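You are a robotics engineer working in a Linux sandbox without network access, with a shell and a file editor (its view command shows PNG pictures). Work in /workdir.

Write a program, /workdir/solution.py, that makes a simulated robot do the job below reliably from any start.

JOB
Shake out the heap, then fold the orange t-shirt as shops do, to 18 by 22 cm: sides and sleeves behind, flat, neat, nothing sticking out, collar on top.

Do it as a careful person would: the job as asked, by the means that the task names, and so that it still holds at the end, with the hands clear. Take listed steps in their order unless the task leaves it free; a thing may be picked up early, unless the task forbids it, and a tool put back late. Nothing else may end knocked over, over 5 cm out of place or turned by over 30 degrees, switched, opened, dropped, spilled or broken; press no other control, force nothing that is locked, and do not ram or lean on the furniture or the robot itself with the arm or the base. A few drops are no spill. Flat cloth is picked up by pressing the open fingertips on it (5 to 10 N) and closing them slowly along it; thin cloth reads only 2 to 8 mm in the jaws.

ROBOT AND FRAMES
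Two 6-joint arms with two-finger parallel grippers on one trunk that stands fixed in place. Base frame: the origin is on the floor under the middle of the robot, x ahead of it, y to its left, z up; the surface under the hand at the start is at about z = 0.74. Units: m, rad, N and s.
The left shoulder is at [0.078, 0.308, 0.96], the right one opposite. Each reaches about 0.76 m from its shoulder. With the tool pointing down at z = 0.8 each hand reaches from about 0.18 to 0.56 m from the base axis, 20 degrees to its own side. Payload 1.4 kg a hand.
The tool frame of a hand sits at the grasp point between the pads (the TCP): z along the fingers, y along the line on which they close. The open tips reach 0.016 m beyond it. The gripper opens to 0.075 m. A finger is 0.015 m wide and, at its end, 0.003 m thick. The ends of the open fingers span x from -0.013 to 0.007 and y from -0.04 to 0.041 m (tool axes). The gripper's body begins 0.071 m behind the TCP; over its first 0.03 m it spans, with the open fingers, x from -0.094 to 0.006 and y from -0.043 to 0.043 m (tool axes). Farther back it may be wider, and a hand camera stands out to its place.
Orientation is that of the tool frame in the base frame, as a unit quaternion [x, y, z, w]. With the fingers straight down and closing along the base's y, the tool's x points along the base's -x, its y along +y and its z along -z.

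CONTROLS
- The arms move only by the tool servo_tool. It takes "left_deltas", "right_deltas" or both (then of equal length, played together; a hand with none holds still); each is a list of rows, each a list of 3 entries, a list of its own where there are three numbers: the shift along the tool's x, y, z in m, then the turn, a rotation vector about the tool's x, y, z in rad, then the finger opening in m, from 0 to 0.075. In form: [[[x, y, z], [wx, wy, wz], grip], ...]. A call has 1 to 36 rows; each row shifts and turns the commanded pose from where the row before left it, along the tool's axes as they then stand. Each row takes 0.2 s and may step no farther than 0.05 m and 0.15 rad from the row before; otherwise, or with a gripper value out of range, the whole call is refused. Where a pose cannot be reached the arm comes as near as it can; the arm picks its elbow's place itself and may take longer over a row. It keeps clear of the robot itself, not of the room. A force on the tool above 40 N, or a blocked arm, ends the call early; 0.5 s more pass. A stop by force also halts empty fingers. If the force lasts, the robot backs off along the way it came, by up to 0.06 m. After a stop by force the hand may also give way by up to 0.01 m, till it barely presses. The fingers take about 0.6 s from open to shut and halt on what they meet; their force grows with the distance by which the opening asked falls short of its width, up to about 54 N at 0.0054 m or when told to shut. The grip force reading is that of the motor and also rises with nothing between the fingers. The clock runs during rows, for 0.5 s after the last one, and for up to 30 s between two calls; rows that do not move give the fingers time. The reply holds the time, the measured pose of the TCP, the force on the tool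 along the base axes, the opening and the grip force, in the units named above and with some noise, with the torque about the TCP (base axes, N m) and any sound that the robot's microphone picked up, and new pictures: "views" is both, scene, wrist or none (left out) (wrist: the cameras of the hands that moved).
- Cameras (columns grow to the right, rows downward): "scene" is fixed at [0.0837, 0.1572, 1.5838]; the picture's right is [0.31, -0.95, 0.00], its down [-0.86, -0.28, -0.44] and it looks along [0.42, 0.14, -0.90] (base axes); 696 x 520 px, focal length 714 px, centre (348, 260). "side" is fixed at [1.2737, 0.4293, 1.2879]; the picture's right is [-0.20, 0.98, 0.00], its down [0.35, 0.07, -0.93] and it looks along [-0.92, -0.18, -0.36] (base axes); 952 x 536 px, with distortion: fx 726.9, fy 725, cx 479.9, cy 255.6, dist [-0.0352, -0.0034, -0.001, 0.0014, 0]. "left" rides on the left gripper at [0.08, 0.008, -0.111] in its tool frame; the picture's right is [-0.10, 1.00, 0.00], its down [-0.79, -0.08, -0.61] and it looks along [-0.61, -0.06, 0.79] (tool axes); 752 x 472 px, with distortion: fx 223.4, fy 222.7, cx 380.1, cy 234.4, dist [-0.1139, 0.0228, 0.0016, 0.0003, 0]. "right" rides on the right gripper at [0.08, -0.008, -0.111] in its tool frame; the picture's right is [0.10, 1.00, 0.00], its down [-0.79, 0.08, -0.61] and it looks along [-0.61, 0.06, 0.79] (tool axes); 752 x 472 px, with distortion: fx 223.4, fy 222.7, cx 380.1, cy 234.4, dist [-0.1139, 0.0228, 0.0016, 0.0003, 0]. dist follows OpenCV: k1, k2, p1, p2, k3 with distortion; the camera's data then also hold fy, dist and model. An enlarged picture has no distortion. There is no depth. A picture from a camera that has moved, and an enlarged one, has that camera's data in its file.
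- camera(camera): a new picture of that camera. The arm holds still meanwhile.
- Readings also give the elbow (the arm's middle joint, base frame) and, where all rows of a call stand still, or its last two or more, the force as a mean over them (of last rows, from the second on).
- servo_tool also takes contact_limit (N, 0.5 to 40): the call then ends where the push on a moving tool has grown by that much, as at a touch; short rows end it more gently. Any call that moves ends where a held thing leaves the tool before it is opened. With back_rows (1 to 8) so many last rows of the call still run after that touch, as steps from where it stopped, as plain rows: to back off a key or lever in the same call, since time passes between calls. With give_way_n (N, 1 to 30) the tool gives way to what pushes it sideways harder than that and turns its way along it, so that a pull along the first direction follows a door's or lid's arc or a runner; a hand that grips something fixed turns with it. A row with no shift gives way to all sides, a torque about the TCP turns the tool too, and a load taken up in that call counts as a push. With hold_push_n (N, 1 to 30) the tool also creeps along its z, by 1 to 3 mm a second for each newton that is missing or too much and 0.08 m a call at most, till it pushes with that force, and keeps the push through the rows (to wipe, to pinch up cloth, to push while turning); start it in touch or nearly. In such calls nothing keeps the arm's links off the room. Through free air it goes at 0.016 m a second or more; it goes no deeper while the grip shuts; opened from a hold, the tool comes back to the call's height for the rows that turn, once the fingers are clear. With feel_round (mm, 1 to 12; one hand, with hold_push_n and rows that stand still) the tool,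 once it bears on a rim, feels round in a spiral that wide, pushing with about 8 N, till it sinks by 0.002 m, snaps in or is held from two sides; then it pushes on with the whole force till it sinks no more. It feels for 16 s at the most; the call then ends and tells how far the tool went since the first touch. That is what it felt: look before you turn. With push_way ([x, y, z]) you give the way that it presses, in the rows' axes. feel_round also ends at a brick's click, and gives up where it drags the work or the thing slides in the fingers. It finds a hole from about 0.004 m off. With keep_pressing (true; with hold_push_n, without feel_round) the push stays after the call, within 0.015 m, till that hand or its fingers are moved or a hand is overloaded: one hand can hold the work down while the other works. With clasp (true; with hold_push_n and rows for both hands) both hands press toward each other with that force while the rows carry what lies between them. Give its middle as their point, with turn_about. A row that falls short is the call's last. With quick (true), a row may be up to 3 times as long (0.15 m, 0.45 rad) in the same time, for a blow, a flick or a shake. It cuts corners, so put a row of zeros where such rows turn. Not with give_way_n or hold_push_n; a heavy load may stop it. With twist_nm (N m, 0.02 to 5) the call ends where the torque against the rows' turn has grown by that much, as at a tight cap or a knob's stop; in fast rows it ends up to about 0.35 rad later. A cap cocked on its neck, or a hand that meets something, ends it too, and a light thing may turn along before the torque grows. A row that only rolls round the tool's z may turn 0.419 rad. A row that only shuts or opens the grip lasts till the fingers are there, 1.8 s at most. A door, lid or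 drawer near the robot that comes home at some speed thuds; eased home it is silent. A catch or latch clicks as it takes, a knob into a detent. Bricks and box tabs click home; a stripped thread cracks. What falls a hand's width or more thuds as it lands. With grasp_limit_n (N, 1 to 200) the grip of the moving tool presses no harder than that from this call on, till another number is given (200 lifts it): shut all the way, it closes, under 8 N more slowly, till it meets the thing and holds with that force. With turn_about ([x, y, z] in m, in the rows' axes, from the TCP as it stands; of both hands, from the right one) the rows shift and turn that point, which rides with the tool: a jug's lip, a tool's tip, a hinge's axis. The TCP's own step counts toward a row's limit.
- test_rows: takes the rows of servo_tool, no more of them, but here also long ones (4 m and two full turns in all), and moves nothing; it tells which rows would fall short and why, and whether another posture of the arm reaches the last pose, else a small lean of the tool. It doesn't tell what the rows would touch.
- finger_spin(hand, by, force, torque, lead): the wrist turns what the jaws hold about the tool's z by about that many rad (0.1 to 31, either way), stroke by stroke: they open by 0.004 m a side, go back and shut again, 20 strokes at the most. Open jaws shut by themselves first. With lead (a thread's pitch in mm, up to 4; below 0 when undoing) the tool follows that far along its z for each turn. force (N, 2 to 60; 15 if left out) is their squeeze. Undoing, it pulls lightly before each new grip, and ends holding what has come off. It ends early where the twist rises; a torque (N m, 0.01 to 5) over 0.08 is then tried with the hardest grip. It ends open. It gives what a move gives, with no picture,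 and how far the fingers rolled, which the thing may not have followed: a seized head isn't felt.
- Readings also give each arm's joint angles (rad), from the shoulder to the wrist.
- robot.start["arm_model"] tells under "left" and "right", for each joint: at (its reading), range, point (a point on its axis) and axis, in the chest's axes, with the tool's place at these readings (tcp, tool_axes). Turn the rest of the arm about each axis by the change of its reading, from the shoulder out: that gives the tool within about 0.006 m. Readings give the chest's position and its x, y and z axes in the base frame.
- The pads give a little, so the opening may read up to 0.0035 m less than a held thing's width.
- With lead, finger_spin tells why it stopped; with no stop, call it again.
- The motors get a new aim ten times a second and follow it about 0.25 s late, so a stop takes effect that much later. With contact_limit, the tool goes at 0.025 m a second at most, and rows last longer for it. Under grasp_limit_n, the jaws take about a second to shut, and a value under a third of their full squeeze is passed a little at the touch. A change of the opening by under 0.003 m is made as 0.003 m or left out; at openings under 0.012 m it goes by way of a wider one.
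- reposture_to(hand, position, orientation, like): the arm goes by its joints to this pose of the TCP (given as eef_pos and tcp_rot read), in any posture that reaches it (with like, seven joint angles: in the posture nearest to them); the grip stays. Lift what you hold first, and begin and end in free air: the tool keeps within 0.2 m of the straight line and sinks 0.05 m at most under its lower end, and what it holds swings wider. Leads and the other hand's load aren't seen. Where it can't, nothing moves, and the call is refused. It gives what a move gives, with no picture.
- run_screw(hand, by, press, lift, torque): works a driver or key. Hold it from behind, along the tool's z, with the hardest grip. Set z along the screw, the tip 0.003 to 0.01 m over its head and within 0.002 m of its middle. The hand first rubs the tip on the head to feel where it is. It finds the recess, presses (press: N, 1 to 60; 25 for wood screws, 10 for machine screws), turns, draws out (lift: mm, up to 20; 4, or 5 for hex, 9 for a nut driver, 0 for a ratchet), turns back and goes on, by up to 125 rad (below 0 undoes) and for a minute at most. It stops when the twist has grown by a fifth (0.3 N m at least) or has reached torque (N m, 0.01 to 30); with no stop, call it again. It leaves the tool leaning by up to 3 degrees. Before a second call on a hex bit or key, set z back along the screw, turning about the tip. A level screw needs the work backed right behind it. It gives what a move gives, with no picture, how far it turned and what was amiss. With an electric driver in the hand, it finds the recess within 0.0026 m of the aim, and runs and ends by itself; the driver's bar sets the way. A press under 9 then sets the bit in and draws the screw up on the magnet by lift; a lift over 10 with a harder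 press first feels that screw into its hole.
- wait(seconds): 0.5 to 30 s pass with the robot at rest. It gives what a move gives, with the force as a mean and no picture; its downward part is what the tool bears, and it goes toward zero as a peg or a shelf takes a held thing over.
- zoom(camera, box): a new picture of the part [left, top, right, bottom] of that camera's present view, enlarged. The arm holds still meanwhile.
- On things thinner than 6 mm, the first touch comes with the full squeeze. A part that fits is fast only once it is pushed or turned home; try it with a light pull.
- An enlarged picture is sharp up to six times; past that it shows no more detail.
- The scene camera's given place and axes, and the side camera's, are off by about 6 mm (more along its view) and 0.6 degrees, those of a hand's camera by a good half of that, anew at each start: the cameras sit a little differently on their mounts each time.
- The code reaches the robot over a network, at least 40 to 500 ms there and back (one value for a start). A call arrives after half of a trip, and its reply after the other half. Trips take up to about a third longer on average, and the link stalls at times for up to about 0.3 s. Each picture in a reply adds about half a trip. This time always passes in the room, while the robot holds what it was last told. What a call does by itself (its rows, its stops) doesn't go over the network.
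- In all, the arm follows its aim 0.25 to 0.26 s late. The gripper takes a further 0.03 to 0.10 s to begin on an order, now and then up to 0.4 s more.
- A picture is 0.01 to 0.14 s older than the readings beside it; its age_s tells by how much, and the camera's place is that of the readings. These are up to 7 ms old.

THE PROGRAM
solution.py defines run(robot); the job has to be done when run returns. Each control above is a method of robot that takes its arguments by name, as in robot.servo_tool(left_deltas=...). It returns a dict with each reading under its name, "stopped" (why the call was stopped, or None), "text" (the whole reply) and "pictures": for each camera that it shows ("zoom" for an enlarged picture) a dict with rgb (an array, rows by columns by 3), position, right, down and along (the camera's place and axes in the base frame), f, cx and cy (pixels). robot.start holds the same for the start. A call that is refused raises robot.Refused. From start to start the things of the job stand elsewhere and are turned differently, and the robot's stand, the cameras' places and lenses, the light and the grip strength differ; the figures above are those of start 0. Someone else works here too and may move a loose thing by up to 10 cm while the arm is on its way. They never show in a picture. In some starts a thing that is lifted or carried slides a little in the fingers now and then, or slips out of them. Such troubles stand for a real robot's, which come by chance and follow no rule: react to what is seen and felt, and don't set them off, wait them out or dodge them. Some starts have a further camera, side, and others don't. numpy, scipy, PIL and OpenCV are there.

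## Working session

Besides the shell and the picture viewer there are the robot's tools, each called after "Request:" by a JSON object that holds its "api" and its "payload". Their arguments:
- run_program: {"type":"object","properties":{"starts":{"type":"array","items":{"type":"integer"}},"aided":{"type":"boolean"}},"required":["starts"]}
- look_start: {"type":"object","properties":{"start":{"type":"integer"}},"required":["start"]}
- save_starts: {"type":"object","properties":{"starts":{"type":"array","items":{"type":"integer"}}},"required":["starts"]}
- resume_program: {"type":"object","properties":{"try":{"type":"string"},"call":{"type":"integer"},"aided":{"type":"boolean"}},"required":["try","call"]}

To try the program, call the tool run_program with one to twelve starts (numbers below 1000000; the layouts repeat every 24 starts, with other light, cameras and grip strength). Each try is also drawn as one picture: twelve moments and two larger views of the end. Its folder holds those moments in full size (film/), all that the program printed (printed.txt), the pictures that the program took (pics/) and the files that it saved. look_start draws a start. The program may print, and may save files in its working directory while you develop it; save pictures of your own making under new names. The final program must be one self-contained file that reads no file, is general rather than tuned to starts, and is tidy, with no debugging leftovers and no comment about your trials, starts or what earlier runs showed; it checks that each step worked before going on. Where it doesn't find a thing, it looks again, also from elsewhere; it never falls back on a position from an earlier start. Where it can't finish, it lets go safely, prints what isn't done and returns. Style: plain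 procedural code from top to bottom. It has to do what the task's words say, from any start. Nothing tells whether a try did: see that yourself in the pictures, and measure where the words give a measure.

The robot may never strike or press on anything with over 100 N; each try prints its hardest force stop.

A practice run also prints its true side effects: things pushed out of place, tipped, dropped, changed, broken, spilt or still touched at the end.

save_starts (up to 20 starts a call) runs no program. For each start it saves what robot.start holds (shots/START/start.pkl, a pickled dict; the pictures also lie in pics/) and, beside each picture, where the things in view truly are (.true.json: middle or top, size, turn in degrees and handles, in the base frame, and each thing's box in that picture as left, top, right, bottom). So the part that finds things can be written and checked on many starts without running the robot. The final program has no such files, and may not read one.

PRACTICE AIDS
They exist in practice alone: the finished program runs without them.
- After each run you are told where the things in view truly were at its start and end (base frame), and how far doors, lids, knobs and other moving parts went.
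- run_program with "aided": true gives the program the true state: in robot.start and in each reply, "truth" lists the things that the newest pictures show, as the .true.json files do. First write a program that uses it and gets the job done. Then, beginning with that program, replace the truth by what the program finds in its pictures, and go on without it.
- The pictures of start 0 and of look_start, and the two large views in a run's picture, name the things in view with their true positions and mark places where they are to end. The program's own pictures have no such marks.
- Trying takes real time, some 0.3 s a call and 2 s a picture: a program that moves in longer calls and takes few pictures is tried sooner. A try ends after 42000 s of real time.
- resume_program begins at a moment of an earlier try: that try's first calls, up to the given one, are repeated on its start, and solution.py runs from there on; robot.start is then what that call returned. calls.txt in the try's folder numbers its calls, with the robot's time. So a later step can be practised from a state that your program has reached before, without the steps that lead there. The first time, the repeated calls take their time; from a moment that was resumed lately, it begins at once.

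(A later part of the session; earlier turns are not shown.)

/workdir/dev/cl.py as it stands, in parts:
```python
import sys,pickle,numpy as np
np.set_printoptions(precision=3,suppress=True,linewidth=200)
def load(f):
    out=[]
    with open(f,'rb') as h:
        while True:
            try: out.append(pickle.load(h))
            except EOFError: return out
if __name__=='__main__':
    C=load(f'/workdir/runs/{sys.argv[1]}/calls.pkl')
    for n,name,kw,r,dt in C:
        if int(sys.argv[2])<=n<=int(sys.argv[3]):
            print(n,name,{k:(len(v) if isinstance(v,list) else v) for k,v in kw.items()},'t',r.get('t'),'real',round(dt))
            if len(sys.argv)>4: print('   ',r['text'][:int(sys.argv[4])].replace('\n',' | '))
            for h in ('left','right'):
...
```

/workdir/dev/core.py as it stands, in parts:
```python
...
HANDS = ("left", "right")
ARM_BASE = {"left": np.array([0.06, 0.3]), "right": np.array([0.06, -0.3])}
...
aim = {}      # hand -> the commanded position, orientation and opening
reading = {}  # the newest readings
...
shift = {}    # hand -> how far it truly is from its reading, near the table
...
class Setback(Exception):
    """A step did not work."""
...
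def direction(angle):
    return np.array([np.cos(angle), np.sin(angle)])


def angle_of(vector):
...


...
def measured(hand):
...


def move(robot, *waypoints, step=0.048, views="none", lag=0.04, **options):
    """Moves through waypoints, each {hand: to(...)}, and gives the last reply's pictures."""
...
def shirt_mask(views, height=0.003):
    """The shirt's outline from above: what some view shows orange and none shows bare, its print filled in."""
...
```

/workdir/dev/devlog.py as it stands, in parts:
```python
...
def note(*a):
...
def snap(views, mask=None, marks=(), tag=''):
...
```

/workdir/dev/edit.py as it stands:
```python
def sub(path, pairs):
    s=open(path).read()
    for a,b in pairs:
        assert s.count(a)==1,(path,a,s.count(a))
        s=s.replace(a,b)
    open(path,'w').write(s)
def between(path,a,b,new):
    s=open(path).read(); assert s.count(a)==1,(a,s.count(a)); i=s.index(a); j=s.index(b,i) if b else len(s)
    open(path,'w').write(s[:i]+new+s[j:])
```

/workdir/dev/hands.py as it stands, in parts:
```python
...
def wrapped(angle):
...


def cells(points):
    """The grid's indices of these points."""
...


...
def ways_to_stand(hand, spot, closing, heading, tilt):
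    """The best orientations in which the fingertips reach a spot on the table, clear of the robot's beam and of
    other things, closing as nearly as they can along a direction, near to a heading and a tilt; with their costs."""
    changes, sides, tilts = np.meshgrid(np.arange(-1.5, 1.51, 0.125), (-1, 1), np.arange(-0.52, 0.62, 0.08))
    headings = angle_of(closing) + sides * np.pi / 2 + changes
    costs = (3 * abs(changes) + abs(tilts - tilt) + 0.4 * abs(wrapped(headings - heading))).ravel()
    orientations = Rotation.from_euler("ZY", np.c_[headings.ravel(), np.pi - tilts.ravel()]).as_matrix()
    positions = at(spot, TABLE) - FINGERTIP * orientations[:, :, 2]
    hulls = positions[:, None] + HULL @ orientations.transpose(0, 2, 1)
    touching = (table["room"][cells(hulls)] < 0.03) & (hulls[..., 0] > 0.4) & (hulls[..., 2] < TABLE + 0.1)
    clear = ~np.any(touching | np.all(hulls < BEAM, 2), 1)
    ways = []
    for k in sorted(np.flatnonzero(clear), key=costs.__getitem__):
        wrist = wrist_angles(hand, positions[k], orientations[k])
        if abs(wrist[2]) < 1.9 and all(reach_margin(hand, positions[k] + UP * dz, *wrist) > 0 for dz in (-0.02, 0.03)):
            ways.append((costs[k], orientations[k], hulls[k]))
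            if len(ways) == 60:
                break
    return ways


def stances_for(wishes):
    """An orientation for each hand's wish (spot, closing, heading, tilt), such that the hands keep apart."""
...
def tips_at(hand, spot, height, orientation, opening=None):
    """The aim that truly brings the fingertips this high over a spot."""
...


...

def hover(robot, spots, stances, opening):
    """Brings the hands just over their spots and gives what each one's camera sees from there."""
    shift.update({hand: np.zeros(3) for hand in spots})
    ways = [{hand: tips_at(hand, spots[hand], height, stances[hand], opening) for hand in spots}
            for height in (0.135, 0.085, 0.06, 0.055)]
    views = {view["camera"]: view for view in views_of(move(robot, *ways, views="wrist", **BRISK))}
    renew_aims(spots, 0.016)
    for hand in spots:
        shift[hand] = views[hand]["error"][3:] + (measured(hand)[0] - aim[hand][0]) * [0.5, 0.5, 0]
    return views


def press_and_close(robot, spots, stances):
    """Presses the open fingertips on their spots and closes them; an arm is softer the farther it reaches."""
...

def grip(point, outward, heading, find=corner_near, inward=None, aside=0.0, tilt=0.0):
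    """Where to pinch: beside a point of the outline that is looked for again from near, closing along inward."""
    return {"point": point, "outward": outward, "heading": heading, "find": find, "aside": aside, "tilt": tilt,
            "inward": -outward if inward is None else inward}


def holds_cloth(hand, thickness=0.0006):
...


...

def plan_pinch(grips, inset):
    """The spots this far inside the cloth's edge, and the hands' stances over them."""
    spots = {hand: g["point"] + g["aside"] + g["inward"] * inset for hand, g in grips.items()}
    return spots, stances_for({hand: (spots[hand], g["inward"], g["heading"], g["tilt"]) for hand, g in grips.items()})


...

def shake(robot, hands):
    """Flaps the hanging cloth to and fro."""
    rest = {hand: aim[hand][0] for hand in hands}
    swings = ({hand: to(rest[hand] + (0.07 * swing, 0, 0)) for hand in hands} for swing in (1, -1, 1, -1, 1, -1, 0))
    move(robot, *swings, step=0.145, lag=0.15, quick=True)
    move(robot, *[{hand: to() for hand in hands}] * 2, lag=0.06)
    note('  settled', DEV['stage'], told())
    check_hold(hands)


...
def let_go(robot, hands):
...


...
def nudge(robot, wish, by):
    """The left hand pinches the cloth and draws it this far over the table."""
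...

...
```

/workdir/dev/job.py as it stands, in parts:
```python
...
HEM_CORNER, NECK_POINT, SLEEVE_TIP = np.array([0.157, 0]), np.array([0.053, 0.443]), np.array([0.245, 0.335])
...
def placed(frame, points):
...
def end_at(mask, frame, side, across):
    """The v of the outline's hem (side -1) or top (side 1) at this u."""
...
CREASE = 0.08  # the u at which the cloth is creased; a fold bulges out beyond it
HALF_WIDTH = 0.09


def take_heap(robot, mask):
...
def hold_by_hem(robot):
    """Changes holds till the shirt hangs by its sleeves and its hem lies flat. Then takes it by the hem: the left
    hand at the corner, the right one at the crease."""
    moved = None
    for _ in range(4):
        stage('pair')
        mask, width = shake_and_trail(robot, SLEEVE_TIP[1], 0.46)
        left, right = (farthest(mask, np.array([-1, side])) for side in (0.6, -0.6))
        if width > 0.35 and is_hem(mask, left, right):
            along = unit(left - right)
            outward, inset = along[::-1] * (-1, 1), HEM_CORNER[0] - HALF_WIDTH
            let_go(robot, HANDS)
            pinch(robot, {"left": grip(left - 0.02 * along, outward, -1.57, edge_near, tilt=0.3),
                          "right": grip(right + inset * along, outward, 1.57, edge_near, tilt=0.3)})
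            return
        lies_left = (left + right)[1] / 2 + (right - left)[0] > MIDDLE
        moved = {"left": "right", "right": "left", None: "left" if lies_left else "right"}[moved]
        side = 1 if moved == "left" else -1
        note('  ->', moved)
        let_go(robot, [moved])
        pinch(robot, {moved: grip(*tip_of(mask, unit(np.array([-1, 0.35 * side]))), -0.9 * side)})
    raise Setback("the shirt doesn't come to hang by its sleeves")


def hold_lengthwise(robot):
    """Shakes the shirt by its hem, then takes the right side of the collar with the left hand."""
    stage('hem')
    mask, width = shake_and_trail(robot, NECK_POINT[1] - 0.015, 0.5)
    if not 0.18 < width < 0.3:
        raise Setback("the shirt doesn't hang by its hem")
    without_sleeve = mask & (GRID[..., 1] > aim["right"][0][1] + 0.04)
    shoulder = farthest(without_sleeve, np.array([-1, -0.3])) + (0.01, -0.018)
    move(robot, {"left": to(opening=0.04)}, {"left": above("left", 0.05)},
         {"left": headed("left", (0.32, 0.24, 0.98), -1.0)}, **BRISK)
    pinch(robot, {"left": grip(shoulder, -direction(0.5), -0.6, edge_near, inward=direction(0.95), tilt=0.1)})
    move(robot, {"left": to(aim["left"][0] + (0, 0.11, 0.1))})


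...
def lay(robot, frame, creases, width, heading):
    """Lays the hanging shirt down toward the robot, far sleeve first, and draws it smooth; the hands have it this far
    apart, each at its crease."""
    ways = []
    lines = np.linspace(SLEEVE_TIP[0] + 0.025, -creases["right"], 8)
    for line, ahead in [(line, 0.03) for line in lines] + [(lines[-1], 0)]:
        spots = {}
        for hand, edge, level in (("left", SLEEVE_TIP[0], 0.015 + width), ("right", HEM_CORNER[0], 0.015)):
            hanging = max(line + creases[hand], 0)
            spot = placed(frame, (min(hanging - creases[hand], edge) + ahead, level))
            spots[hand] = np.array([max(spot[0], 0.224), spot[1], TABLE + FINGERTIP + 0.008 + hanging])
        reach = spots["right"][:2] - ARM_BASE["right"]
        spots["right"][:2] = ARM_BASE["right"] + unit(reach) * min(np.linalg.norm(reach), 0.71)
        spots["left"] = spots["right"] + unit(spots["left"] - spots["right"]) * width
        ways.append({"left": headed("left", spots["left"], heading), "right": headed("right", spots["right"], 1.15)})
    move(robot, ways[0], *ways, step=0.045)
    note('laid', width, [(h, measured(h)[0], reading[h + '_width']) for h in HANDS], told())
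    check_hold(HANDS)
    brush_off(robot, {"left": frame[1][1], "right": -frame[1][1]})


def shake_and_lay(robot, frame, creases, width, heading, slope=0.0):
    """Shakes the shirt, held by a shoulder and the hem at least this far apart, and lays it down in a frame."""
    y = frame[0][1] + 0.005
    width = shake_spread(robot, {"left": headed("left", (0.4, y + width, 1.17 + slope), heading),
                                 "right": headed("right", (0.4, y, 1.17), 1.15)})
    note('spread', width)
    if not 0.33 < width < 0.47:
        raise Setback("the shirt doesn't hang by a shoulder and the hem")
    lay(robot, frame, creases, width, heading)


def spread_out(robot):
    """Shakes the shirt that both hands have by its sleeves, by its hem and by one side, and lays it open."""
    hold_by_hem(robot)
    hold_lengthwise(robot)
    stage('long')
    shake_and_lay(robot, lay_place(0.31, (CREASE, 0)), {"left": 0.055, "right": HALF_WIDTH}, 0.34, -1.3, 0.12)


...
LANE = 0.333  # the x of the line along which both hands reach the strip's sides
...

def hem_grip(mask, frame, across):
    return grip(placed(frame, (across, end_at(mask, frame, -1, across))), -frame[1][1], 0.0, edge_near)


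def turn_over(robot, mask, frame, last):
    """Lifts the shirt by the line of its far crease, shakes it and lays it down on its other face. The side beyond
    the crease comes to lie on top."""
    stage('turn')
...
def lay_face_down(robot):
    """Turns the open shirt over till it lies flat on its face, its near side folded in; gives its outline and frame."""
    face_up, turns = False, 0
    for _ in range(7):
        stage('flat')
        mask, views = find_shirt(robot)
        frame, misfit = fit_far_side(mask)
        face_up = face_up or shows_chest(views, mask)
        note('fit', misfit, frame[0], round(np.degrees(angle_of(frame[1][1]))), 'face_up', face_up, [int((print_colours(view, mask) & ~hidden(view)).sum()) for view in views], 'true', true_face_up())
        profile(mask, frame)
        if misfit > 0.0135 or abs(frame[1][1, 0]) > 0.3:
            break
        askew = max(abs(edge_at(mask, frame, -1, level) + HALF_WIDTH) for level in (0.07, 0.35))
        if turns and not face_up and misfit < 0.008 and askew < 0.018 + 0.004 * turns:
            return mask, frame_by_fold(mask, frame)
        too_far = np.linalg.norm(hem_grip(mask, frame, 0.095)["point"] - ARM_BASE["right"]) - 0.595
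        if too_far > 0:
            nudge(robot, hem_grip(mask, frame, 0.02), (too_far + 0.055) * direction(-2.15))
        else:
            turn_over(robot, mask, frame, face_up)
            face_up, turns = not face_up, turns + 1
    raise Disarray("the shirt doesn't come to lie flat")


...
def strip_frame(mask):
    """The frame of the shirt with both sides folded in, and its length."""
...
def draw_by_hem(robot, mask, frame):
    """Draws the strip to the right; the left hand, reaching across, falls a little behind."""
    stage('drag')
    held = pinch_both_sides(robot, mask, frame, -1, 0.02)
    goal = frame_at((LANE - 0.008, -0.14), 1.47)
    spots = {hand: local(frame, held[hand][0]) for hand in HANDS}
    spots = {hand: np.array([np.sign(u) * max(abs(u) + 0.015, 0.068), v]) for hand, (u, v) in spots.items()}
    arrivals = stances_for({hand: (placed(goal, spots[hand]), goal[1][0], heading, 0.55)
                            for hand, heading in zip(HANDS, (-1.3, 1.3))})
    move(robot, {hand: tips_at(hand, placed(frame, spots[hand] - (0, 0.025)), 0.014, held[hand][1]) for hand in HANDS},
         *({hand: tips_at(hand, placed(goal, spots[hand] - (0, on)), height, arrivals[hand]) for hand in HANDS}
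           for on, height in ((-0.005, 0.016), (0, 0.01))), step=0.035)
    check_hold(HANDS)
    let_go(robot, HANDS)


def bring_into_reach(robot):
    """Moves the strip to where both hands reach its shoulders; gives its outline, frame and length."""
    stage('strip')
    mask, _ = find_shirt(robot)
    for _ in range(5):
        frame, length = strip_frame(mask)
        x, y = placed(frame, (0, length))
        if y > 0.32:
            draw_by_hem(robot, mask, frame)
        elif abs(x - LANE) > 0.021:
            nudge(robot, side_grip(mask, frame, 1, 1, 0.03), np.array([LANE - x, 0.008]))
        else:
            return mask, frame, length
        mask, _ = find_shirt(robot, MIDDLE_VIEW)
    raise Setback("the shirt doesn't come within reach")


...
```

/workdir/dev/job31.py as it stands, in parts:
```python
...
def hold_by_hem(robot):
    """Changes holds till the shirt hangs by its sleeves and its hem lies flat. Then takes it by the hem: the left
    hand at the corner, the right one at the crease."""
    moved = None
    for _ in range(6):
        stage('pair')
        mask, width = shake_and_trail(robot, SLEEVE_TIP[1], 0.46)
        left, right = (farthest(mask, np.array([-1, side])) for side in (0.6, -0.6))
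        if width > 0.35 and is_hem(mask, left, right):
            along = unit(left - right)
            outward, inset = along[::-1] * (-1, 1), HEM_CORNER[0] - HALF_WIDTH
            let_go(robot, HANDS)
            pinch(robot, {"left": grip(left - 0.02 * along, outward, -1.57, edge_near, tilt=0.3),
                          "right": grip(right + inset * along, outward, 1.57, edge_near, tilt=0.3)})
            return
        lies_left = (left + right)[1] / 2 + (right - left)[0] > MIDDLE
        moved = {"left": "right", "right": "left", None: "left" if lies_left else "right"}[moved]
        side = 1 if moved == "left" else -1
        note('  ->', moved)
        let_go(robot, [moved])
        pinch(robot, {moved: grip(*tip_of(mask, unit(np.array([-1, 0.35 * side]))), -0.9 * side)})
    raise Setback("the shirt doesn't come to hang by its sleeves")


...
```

View /workdir/runs/032_start132/film.png

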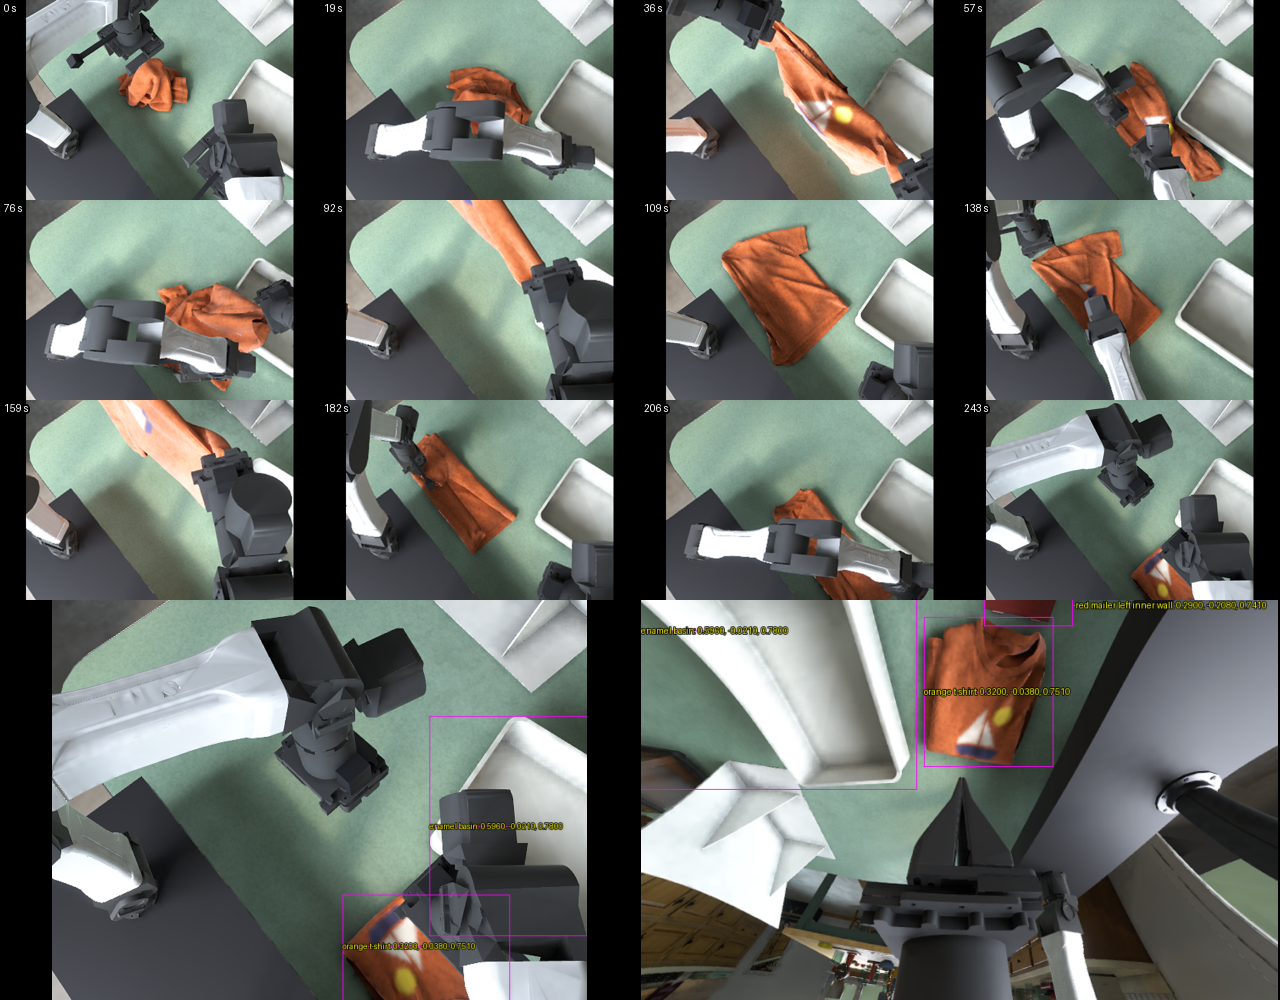

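```bash
cd /workdir/dev; cat > clear.py <<'E'
import sys,glob,pickle,numpy as np
from cl import load
from scipy.spatial.transform import Rotation as Rot
G={}; exec(open('core.py').read()+open('hands.py').read(),G)
BODY=np.array([[x,y,z] for x in np.linspace(-0.094,0.006,6) for y in (-0.043,0,0.043) for z in (-0.071,-0.1)]+[[0,y,z] for y in (-0.03,0.03) for z in (0.016,-0.03)]+[[0.08,0,-0.111],[0.1,0.02,-0.11],[0.1,-0.02,-0.11]])
for run in sorted(glob.glob('/workdir/runs/%s_start*'%sys.argv[1])):
    S=pickle.load(open(run+'/start.pkl','rb')); b=[t for t in S['truth'] if 'basin' in t['name']]
    if not b: continue
    b=b[0]; A=Rot.from_euler('z',b['yaw'],degrees=True).as_matrix(); c=np.array(b['centre']); h=np.array(b['size'])/2
    last=S; res=[]
    for n,name,kw,r,_ in load(run+'/calls.pkl'):
        for hand in ('left','right'):
            p=np.array(last[hand+'_eef_pos']); R=Rot.from_quat(last[hand+'_tcp_rot']).as_matrix(); best=(9,)
            for k,(d,w,g) in enumerate(kw.get(hand+'_deltas',[])):
                p=p+R@d; R=R@Rot.from_rotvec(w).as_matrix(); q=abs((p+BODY@R.T-c)@A)-h
                dist=np.where((q<0).all(1),q.max(1),np.linalg.norm(np.maximum(q,0),axis=1)); best=min(best,(round(float(dist.min()),3),n,hand[0],k,int(dist.argmin())))
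            res.append(best)
        last=r
    print(run[-3:],sorted(res)[:4])
E
python clear.py 032; grep -n "^\[\(2[0-9]\|3[0-9]\) " /workdir/runs/032_start132/log.txt | cut -c1-120 | head -20
```

```text
124 [(0.014, 83, 'l', 3, 39), (0.032, 43, 'l', 3, 2), (0.038, 44, 'l', 0, 0), (0.047, 19, 'r', 10, 36)]
125 [(0.004, 4, 'l', 5, 6), (0.01, 65, 'l', 4, 0), (0.025, 5, 'l', 0, 6), (0.027, 66, 'l', 0, 0)]
127 [(0.026, 4, 'l', 4, 30), (0.029, 5, 'l', 0, 30), (0.039, 3, 'l', 6, 37), (0.049, 9, 'r', 4, 4)]
128 [(0.05, 4, 'l', 4, 24), (0.052, 20, 'r', 11, 36), (0.054, 21, 'r', 0, 36), (0.056, 5, 'l', 0, 24)]
130 [(0.011, 4, 'l', 4, 6), (0.018, 5, 'l', 0, 6), (0.036, 18, 'r', 10, 36), (0.044, 19, 'r', 0, 36)]
131 [(0.017, 75, 'l', 5, 4), (0.018, 42, 'l', 3, 0), (0.02, 4, 'l', 4, 12), (0.024, 43, 'l', 0, 0)]
132 [(0.004, 72, 'l', 3, 39), (0.005, 9, 'r', 5, 0), (0.017, 83, 'l', 0, 2), (0.018, 42, 'r', 5, 12)]
134 [(0.039, 4, 'l', 4, 18), (0.044, 5, 'l', 0, 18), (0.046, 9, 'r', 4, 4), (0.047, 17, 'r', 10, 36)]
135 [(0.029, 9, 'r', 4, 4), (0.03, 17, 'r', 10, 36), (0.035, 70, 'l', 4, 34), (0.035, 71, 'l', 0, 22)]
17:[20 t53.1]   pinch left [0.282 0.26 ] moved [1.742 0.057] agreed 40.0 shift [ 2.434 -0.278 -0.653]
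18:[20 t53.1]   pinch right [0.289 0.042] moved [-9.398 -0.308] agreed 5.0 shift [0.179 0.672 0.   ]
19:[21 t57.3]   closed left bite 0.028 0.009 head -88 tilt 0.28 off 0 lag [16.887 -0.977  9.094] 12.8 w 0.0029 52.8
20:[21 t57.3]   closed right bite 0.028 0.009 head 92 tilt 0.28 off 0 lag [13.534 11.624 19.762] 8.4 w 0.0022 52.7
21:[22 t60.8]   stretch 0.2155 0.2147
22:[23 t62.0]   stretch 0.2475 0.2429
23:[24 t63.3]   stretch 0.2795 0.2621
24:[26 t67.5]   settled hem open 0.14 top 1.284 [ 0.319  0.271  1.264  0.295  0.031  1.245  0.298 -0.029  0.914  0.309  
25:[27 t71.0] hem [(0, 0.017), (1, 0.054)] 0.2621 open 0.48 top 0.962 [ 0.486  0.263  0.955  0.466  0.029  0.929  0.321 
26:[29 t76.3]   pinch left [0.246 0.068] moved [4.065 2.221] agreed 63.0 shift [ 3.05  -4.007 -4.435]
27:[30 t80.1]   closed left bite 0.028 0.009 head -36 tilt 0.2 off 0 lag [ 2.473  1.494 11.225] 7.5 w 0.0022 53.1
28:[31 t81.9] place [0.31 0.13] 89.9544 0.0002
29:[32 t85.9]   stretch 0.3606 0.3568
30:[33 t87.1]   stretch 0.3926 0.3864
31:[34 t88.4]   stretch 0.4246 0.4102
32:[36 t92.3]   settled long open 0.27 top 1.297 [0.499 0.21  0.966 0.367 0.117 1.137 0.379 0.444 1.132 0.492 0.498 1.00
33:[36 t92.3] spread 0.4102
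34:[37 t97.9] laid 0.4102 [('left', array([0.256, 0.549, 0.76 ]), 0.0022), ('right', array([0.23 , 0.154, 0.771]), 0.001
```

```bash
cd /workdir/dev; for f in core hands job; do cp $f.py ${f}32.py; done; cat > e33.py <<'E'
from edit import *
sub('hands.py',[
('table["room"][cells(hulls)] < 0.03)','table["room"][cells(hulls)] < 0.04)'),
('def hover(robot, spots, stances, opening):','def hover(robot, spots, stances, openings):'),
('stances[hand], opening) for hand in spots}','stances[hand], openings[hand]) for hand in spots}'),
('''def grip(point, outward, heading, find=corner_near, inward=None, aside=0.0, tilt=0.0):
    """Where to pinch: beside a point of the outline that is looked for again from near, closing along inward."""
    return {"point": point, "outward": outward, "heading": heading, "find": find, "aside": aside, "tilt": tilt,
            "inward": -outward if inward is None else inward}
''','''def grip(point, outward, heading, find=corner_near, inward=None, aside=0.0, tilt=0.0, bite=0.028):
    """Where to pinch: beside a point of the outline that is looked for again from near, closing along inward. One
    finger comes down on the cloth, a bite from its edge, and the other overhangs it."""
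    return {"point": point, "outward": outward, "heading": heading, "find": find, "aside": aside, "tilt": tilt,
            "inward": -outward if inward is None else inward, "bite": bite, "overhang": 0.009}
'''),
])
between('hands.py','def plan_pinch(grips, inset):','def shake(robot','''def plan_pinch(grips):
    """The spots between the open fingers, the hands' stances over them, and their openings."""
    spots = {hand: g["point"] + g["aside"] + g["inward"] * (g["bite"] - g["overhang"]) / 2 for hand, g in grips.items()}
    stances = stances_for({hand: (spots[hand], g["inward"], g["heading"], g["tilt"]) for hand, g in grips.items()})
    return spots, stances, {hand: g["bite"] + g["overhang"] for hand, g in grips.items()}


def pinch(robot, grips):
    """Pinches up all layers of the cloth's edge; gives the points under the inner fingers, with the hands'
    orientations."""
    held = {}
    for _ in range(4):
        views, moved = hover(robot, *plan_pinch(grips)), 0
        for hand, g in grips.items():
            found = g["find"](shirt_mask([views[hand]]), g["point"], g["outward"])
            note('  pinch', hand, g['point'], 'moved', (found - g['point']) * 1000, 'agreed', views[hand]['agreed'], 'shift', shift[hand] * 1000)
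            g["point"], moved = found, max(moved, np.linalg.norm(found - g["point"]))
        snap(list(views.values()), None, [g['point'] for g in grips.values()], '.pinch')
        if moved > 0.035:
            continue
        spots, stances, openings = plan_pinch(grips)
        for hand, g in grips.items():
            closing = stances[hand][:2, 1]
            held[hand] = spots[hand] + np.sign(closing @ g["inward"]) * closing * openings[hand] / 2, stances[hand]
        press_and_close(robot, spots, stances)
        for h in grips: note('  closed', h, 'bite', grips[h]['bite'], 'head', round(np.degrees(wrapped(angle_of(stances[h][:2, 1]) - np.pi / 2))), 'tilt', round(np.arccos(-stances[h][2, 2]), 2), 'off', round(np.degrees(np.arccos(min(1, abs(stances[h][:2, 1] @ grips[h]['inward']))))), 'lag', (measured(h)[0] - aim[h][0]) * 1000, reading[h + '_ft_force'][2], 'w', reading[h + '_width'], reading[h + '_finger_force'])  #dev
        missed = [hand for hand in grips if not holds_cloth(hand, 0.0012)]
        if not missed:
            return held
        let_go(robot, missed)
        grips = {hand: dict(g, bite=g["bite"] + 0.008, overhang=g["overhang"] - 0.003)
                 for hand, g in grips.items() if hand in missed}
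    raise Setback("the fingers catch no cloth")


''')
sub('job.py',[
('''HALF_WIDTH = 0.09
''','''HALF_WIDTH = 0.09
HEM_BITE = 0.045  # the hem is open, and one of its layers may lie set back
'''),
('''            pinch(robot, {"left": grip(left - 0.02 * along, outward, -1.57, edge_near, tilt=0.3),
                          "right": grip(right + inset * along, outward, 1.57, edge_near, tilt=0.3)})''',
'''            pinch(robot, {"left": grip(left - 0.02 * along, outward, -1.57, edge_near, tilt=0.3),
                          "right": grip(right + inset * along, outward, 1.57, edge_near, tilt=0.3, bite=HEM_BITE)})'''),
('NECK_POINT[1] - 0.015, 0.5)','NECK_POINT[1] - 0.02, 0.5)'),
('''    for line, ahead in [(line, 0.03) for line in lines] + [(lines[-1], 0)]:''','''    for line, ahead in [(lines[0] + 0.035, 0.03)] + [(line, 0.03) for line in lines] + [(lines[-1], 0)]:'''),
('(("left", SLEEVE_TIP[0], 0.015 + width), ("right", HEM_CORNER[0], 0.015))','(("left", SLEEVE_TIP[0], 0.023 + width), ("right", HEM_CORNER[0], 0.023))'),
('move(robot, ways[0], *ways, step=0.045)','move(robot, *ways, step=0.045)'),
('"right": -frame[1][1]})','"right": -1.4 * frame[1][1]})'),
('y = frame[0][1] + 0.005','y = frame[0][1] + 0.013'),
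('if not 0.33 < width < 0.47:','if not 0.32 < width < 0.47:'),
('HALF_WIDTH}, 0.34, -1.3, 0.12)','HALF_WIDTH}, 0.33, -1.3, 0.12)'),
('''def hem_grip(mask, frame, across):
    return grip(placed(frame, (across, end_at(mask, frame, -1, across))), -frame[1][1], 0.0, edge_near)
''','''def hem_grip(mask, frame, across):
    return grip(placed(frame, (across, end_at(mask, frame, -1, across))), -frame[1][1], 0.0, edge_near, bite=HEM_BITE)


def beyond_right_hand(point):
    return np.linalg.norm(point - ARM_BASE["right"]) > 0.595
'''),
('''        too_far = np.linalg.norm(hem_grip(mask, frame, 0.095)["point"] - ARM_BASE["right"]) - 0.595
        if too_far > 0:
            nudge(robot, hem_grip(mask, frame, 0.02), (too_far + 0.055) * direction(-2.15))
''','''        if beyond_right_hand(hem_grip(mask, frame, 0.095)["point"]):
            nudge(robot, hem_grip(mask, frame, 0.02), np.array([0.28, 0.14]) - frame[0])
'''),
('''    move(robot, {hand: tips_at(hand, placed(frame, spots[hand] - (0, 0.025)), 0.014, held[hand][1]) for hand in HANDS},
         *({hand: tips_at(hand, placed(goal, spots[hand] - (0, on)), height, arrivals[hand]) for hand in HANDS}
           for on, height in ((-0.005, 0.016), (0, 0.01))), step=0.035)''',
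'''    move(robot, {hand: tips_at(hand, placed(frame, spots[hand] - (0, 0.025)), 0.028, held[hand][1]) for hand in HANDS},
         *({hand: tips_at(hand, placed(goal, spots[hand] - (0, on)), height, arrivals[hand]) for hand in HANDS}
           for on, height in ((-0.025, 0.028), (0, 0.01))), step=0.035)'''),
('''    for _ in range(5):
        frame, length = strip_frame(mask)
        x, y = placed(frame, (0, length))
        if y > 0.32:
''','''    for _ in range(6):
        frame, length = strip_frame(mask)
        x, y = placed(frame, (0, length))
        if y > 0.32 and (frame[0][0] < 0.303 or beyond_right_hand(placed(frame, (-HALF_WIDTH, 0)))):
            goal = np.array([LANE - 0.008, min(frame[0][1] - 0.02, 0.2)])
            nudge(robot, hem_grip(mask, frame, 0.0) | {"bite": 0.028}, goal - frame[0])
        elif y > 0.32:
'''),
])
E
python e33.py; cat core.py hands.py job.py devlog.py > ../solution.py; python --version; grep -h "\] strip \[" /workdir/runs/03[12]*/log.txt | awk '{print $4,$5,$6,$7}' | grep -v -- "-0" | tr '\n' ';'; python mock.py 1 | tail -3;  BASIN=0.44,0.24,0.8 python mock.py 4 2>&1 | tail -5; SKEW=0.12 FAR=1 python mock.py 5 2>&1 | tail -5
```

```text
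Python 3.13.15
[0.34 0.132] 92 0.4107;[0.332 0.154] 91 0.4225;[0.326 0.177] 88 0.4228;[0.323 0.174] 88 0.4248;[0.325 0.146] 90 0.4107;[0.332 0.142] 91 0.4213;[0.338 0.128] 92 0.4241;[0.333 0.134] 89 0.4229;[0.347 0.196] 90 0.4231;[0.346 0.22 ] 92;[0.338 0.276] 90 0.4257;[0.337 0.276] 89 0.4256;[0.337 0.276] 89 0.4275;[0.334 0.242] 90 0.4204;[0.329 0.164] 91 0.4209;[0.257 0.186] 85 0.42;[0.257 0.185] 85 0.4206;[0.257 0.186] 85 0.4203;[0.318 0.128] 90 0.4119;[0.317 0.135] 85 0.4243;[0.326 0.178] 87 0.4304;[0.332 0.202] 89 0.4152;[0.326 0.144] 90 0.4222;[0.339 0.132] 93 0.4116;[0.323 0.172] 90 0.4198;The shirt is shaken out and folded to 0.17 by 0.21 m.
1 time 180.59999999999997
The shirt is shaken out and folded to 0.17 by 0.21 m.
4 time 180.79999999999995
The shirt is shaken out and folded to 0.17 by 0.21 m.
5 time 200.69999999999993
```

```bash
cd /workdir/dev; python - <<'E'
from edit import *
sub('job.py',[('hem_grip(mask, frame, 0.0) | {"bite": 0.028}','dict(hem_grip(mask, frame, 0.0), bite=0.028)'),('ARM_BASE["right"]) > 0.595','ARM_BASE["right"]) > 0.588')])
E
cat core.py hands.py job.py devlog.py > ../solution.py; python mock.py 1 | tail -3
```

```text
The shirt is shaken out and folded to 0.17 by 0.21 m.
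1 time 180.59999999999997
```

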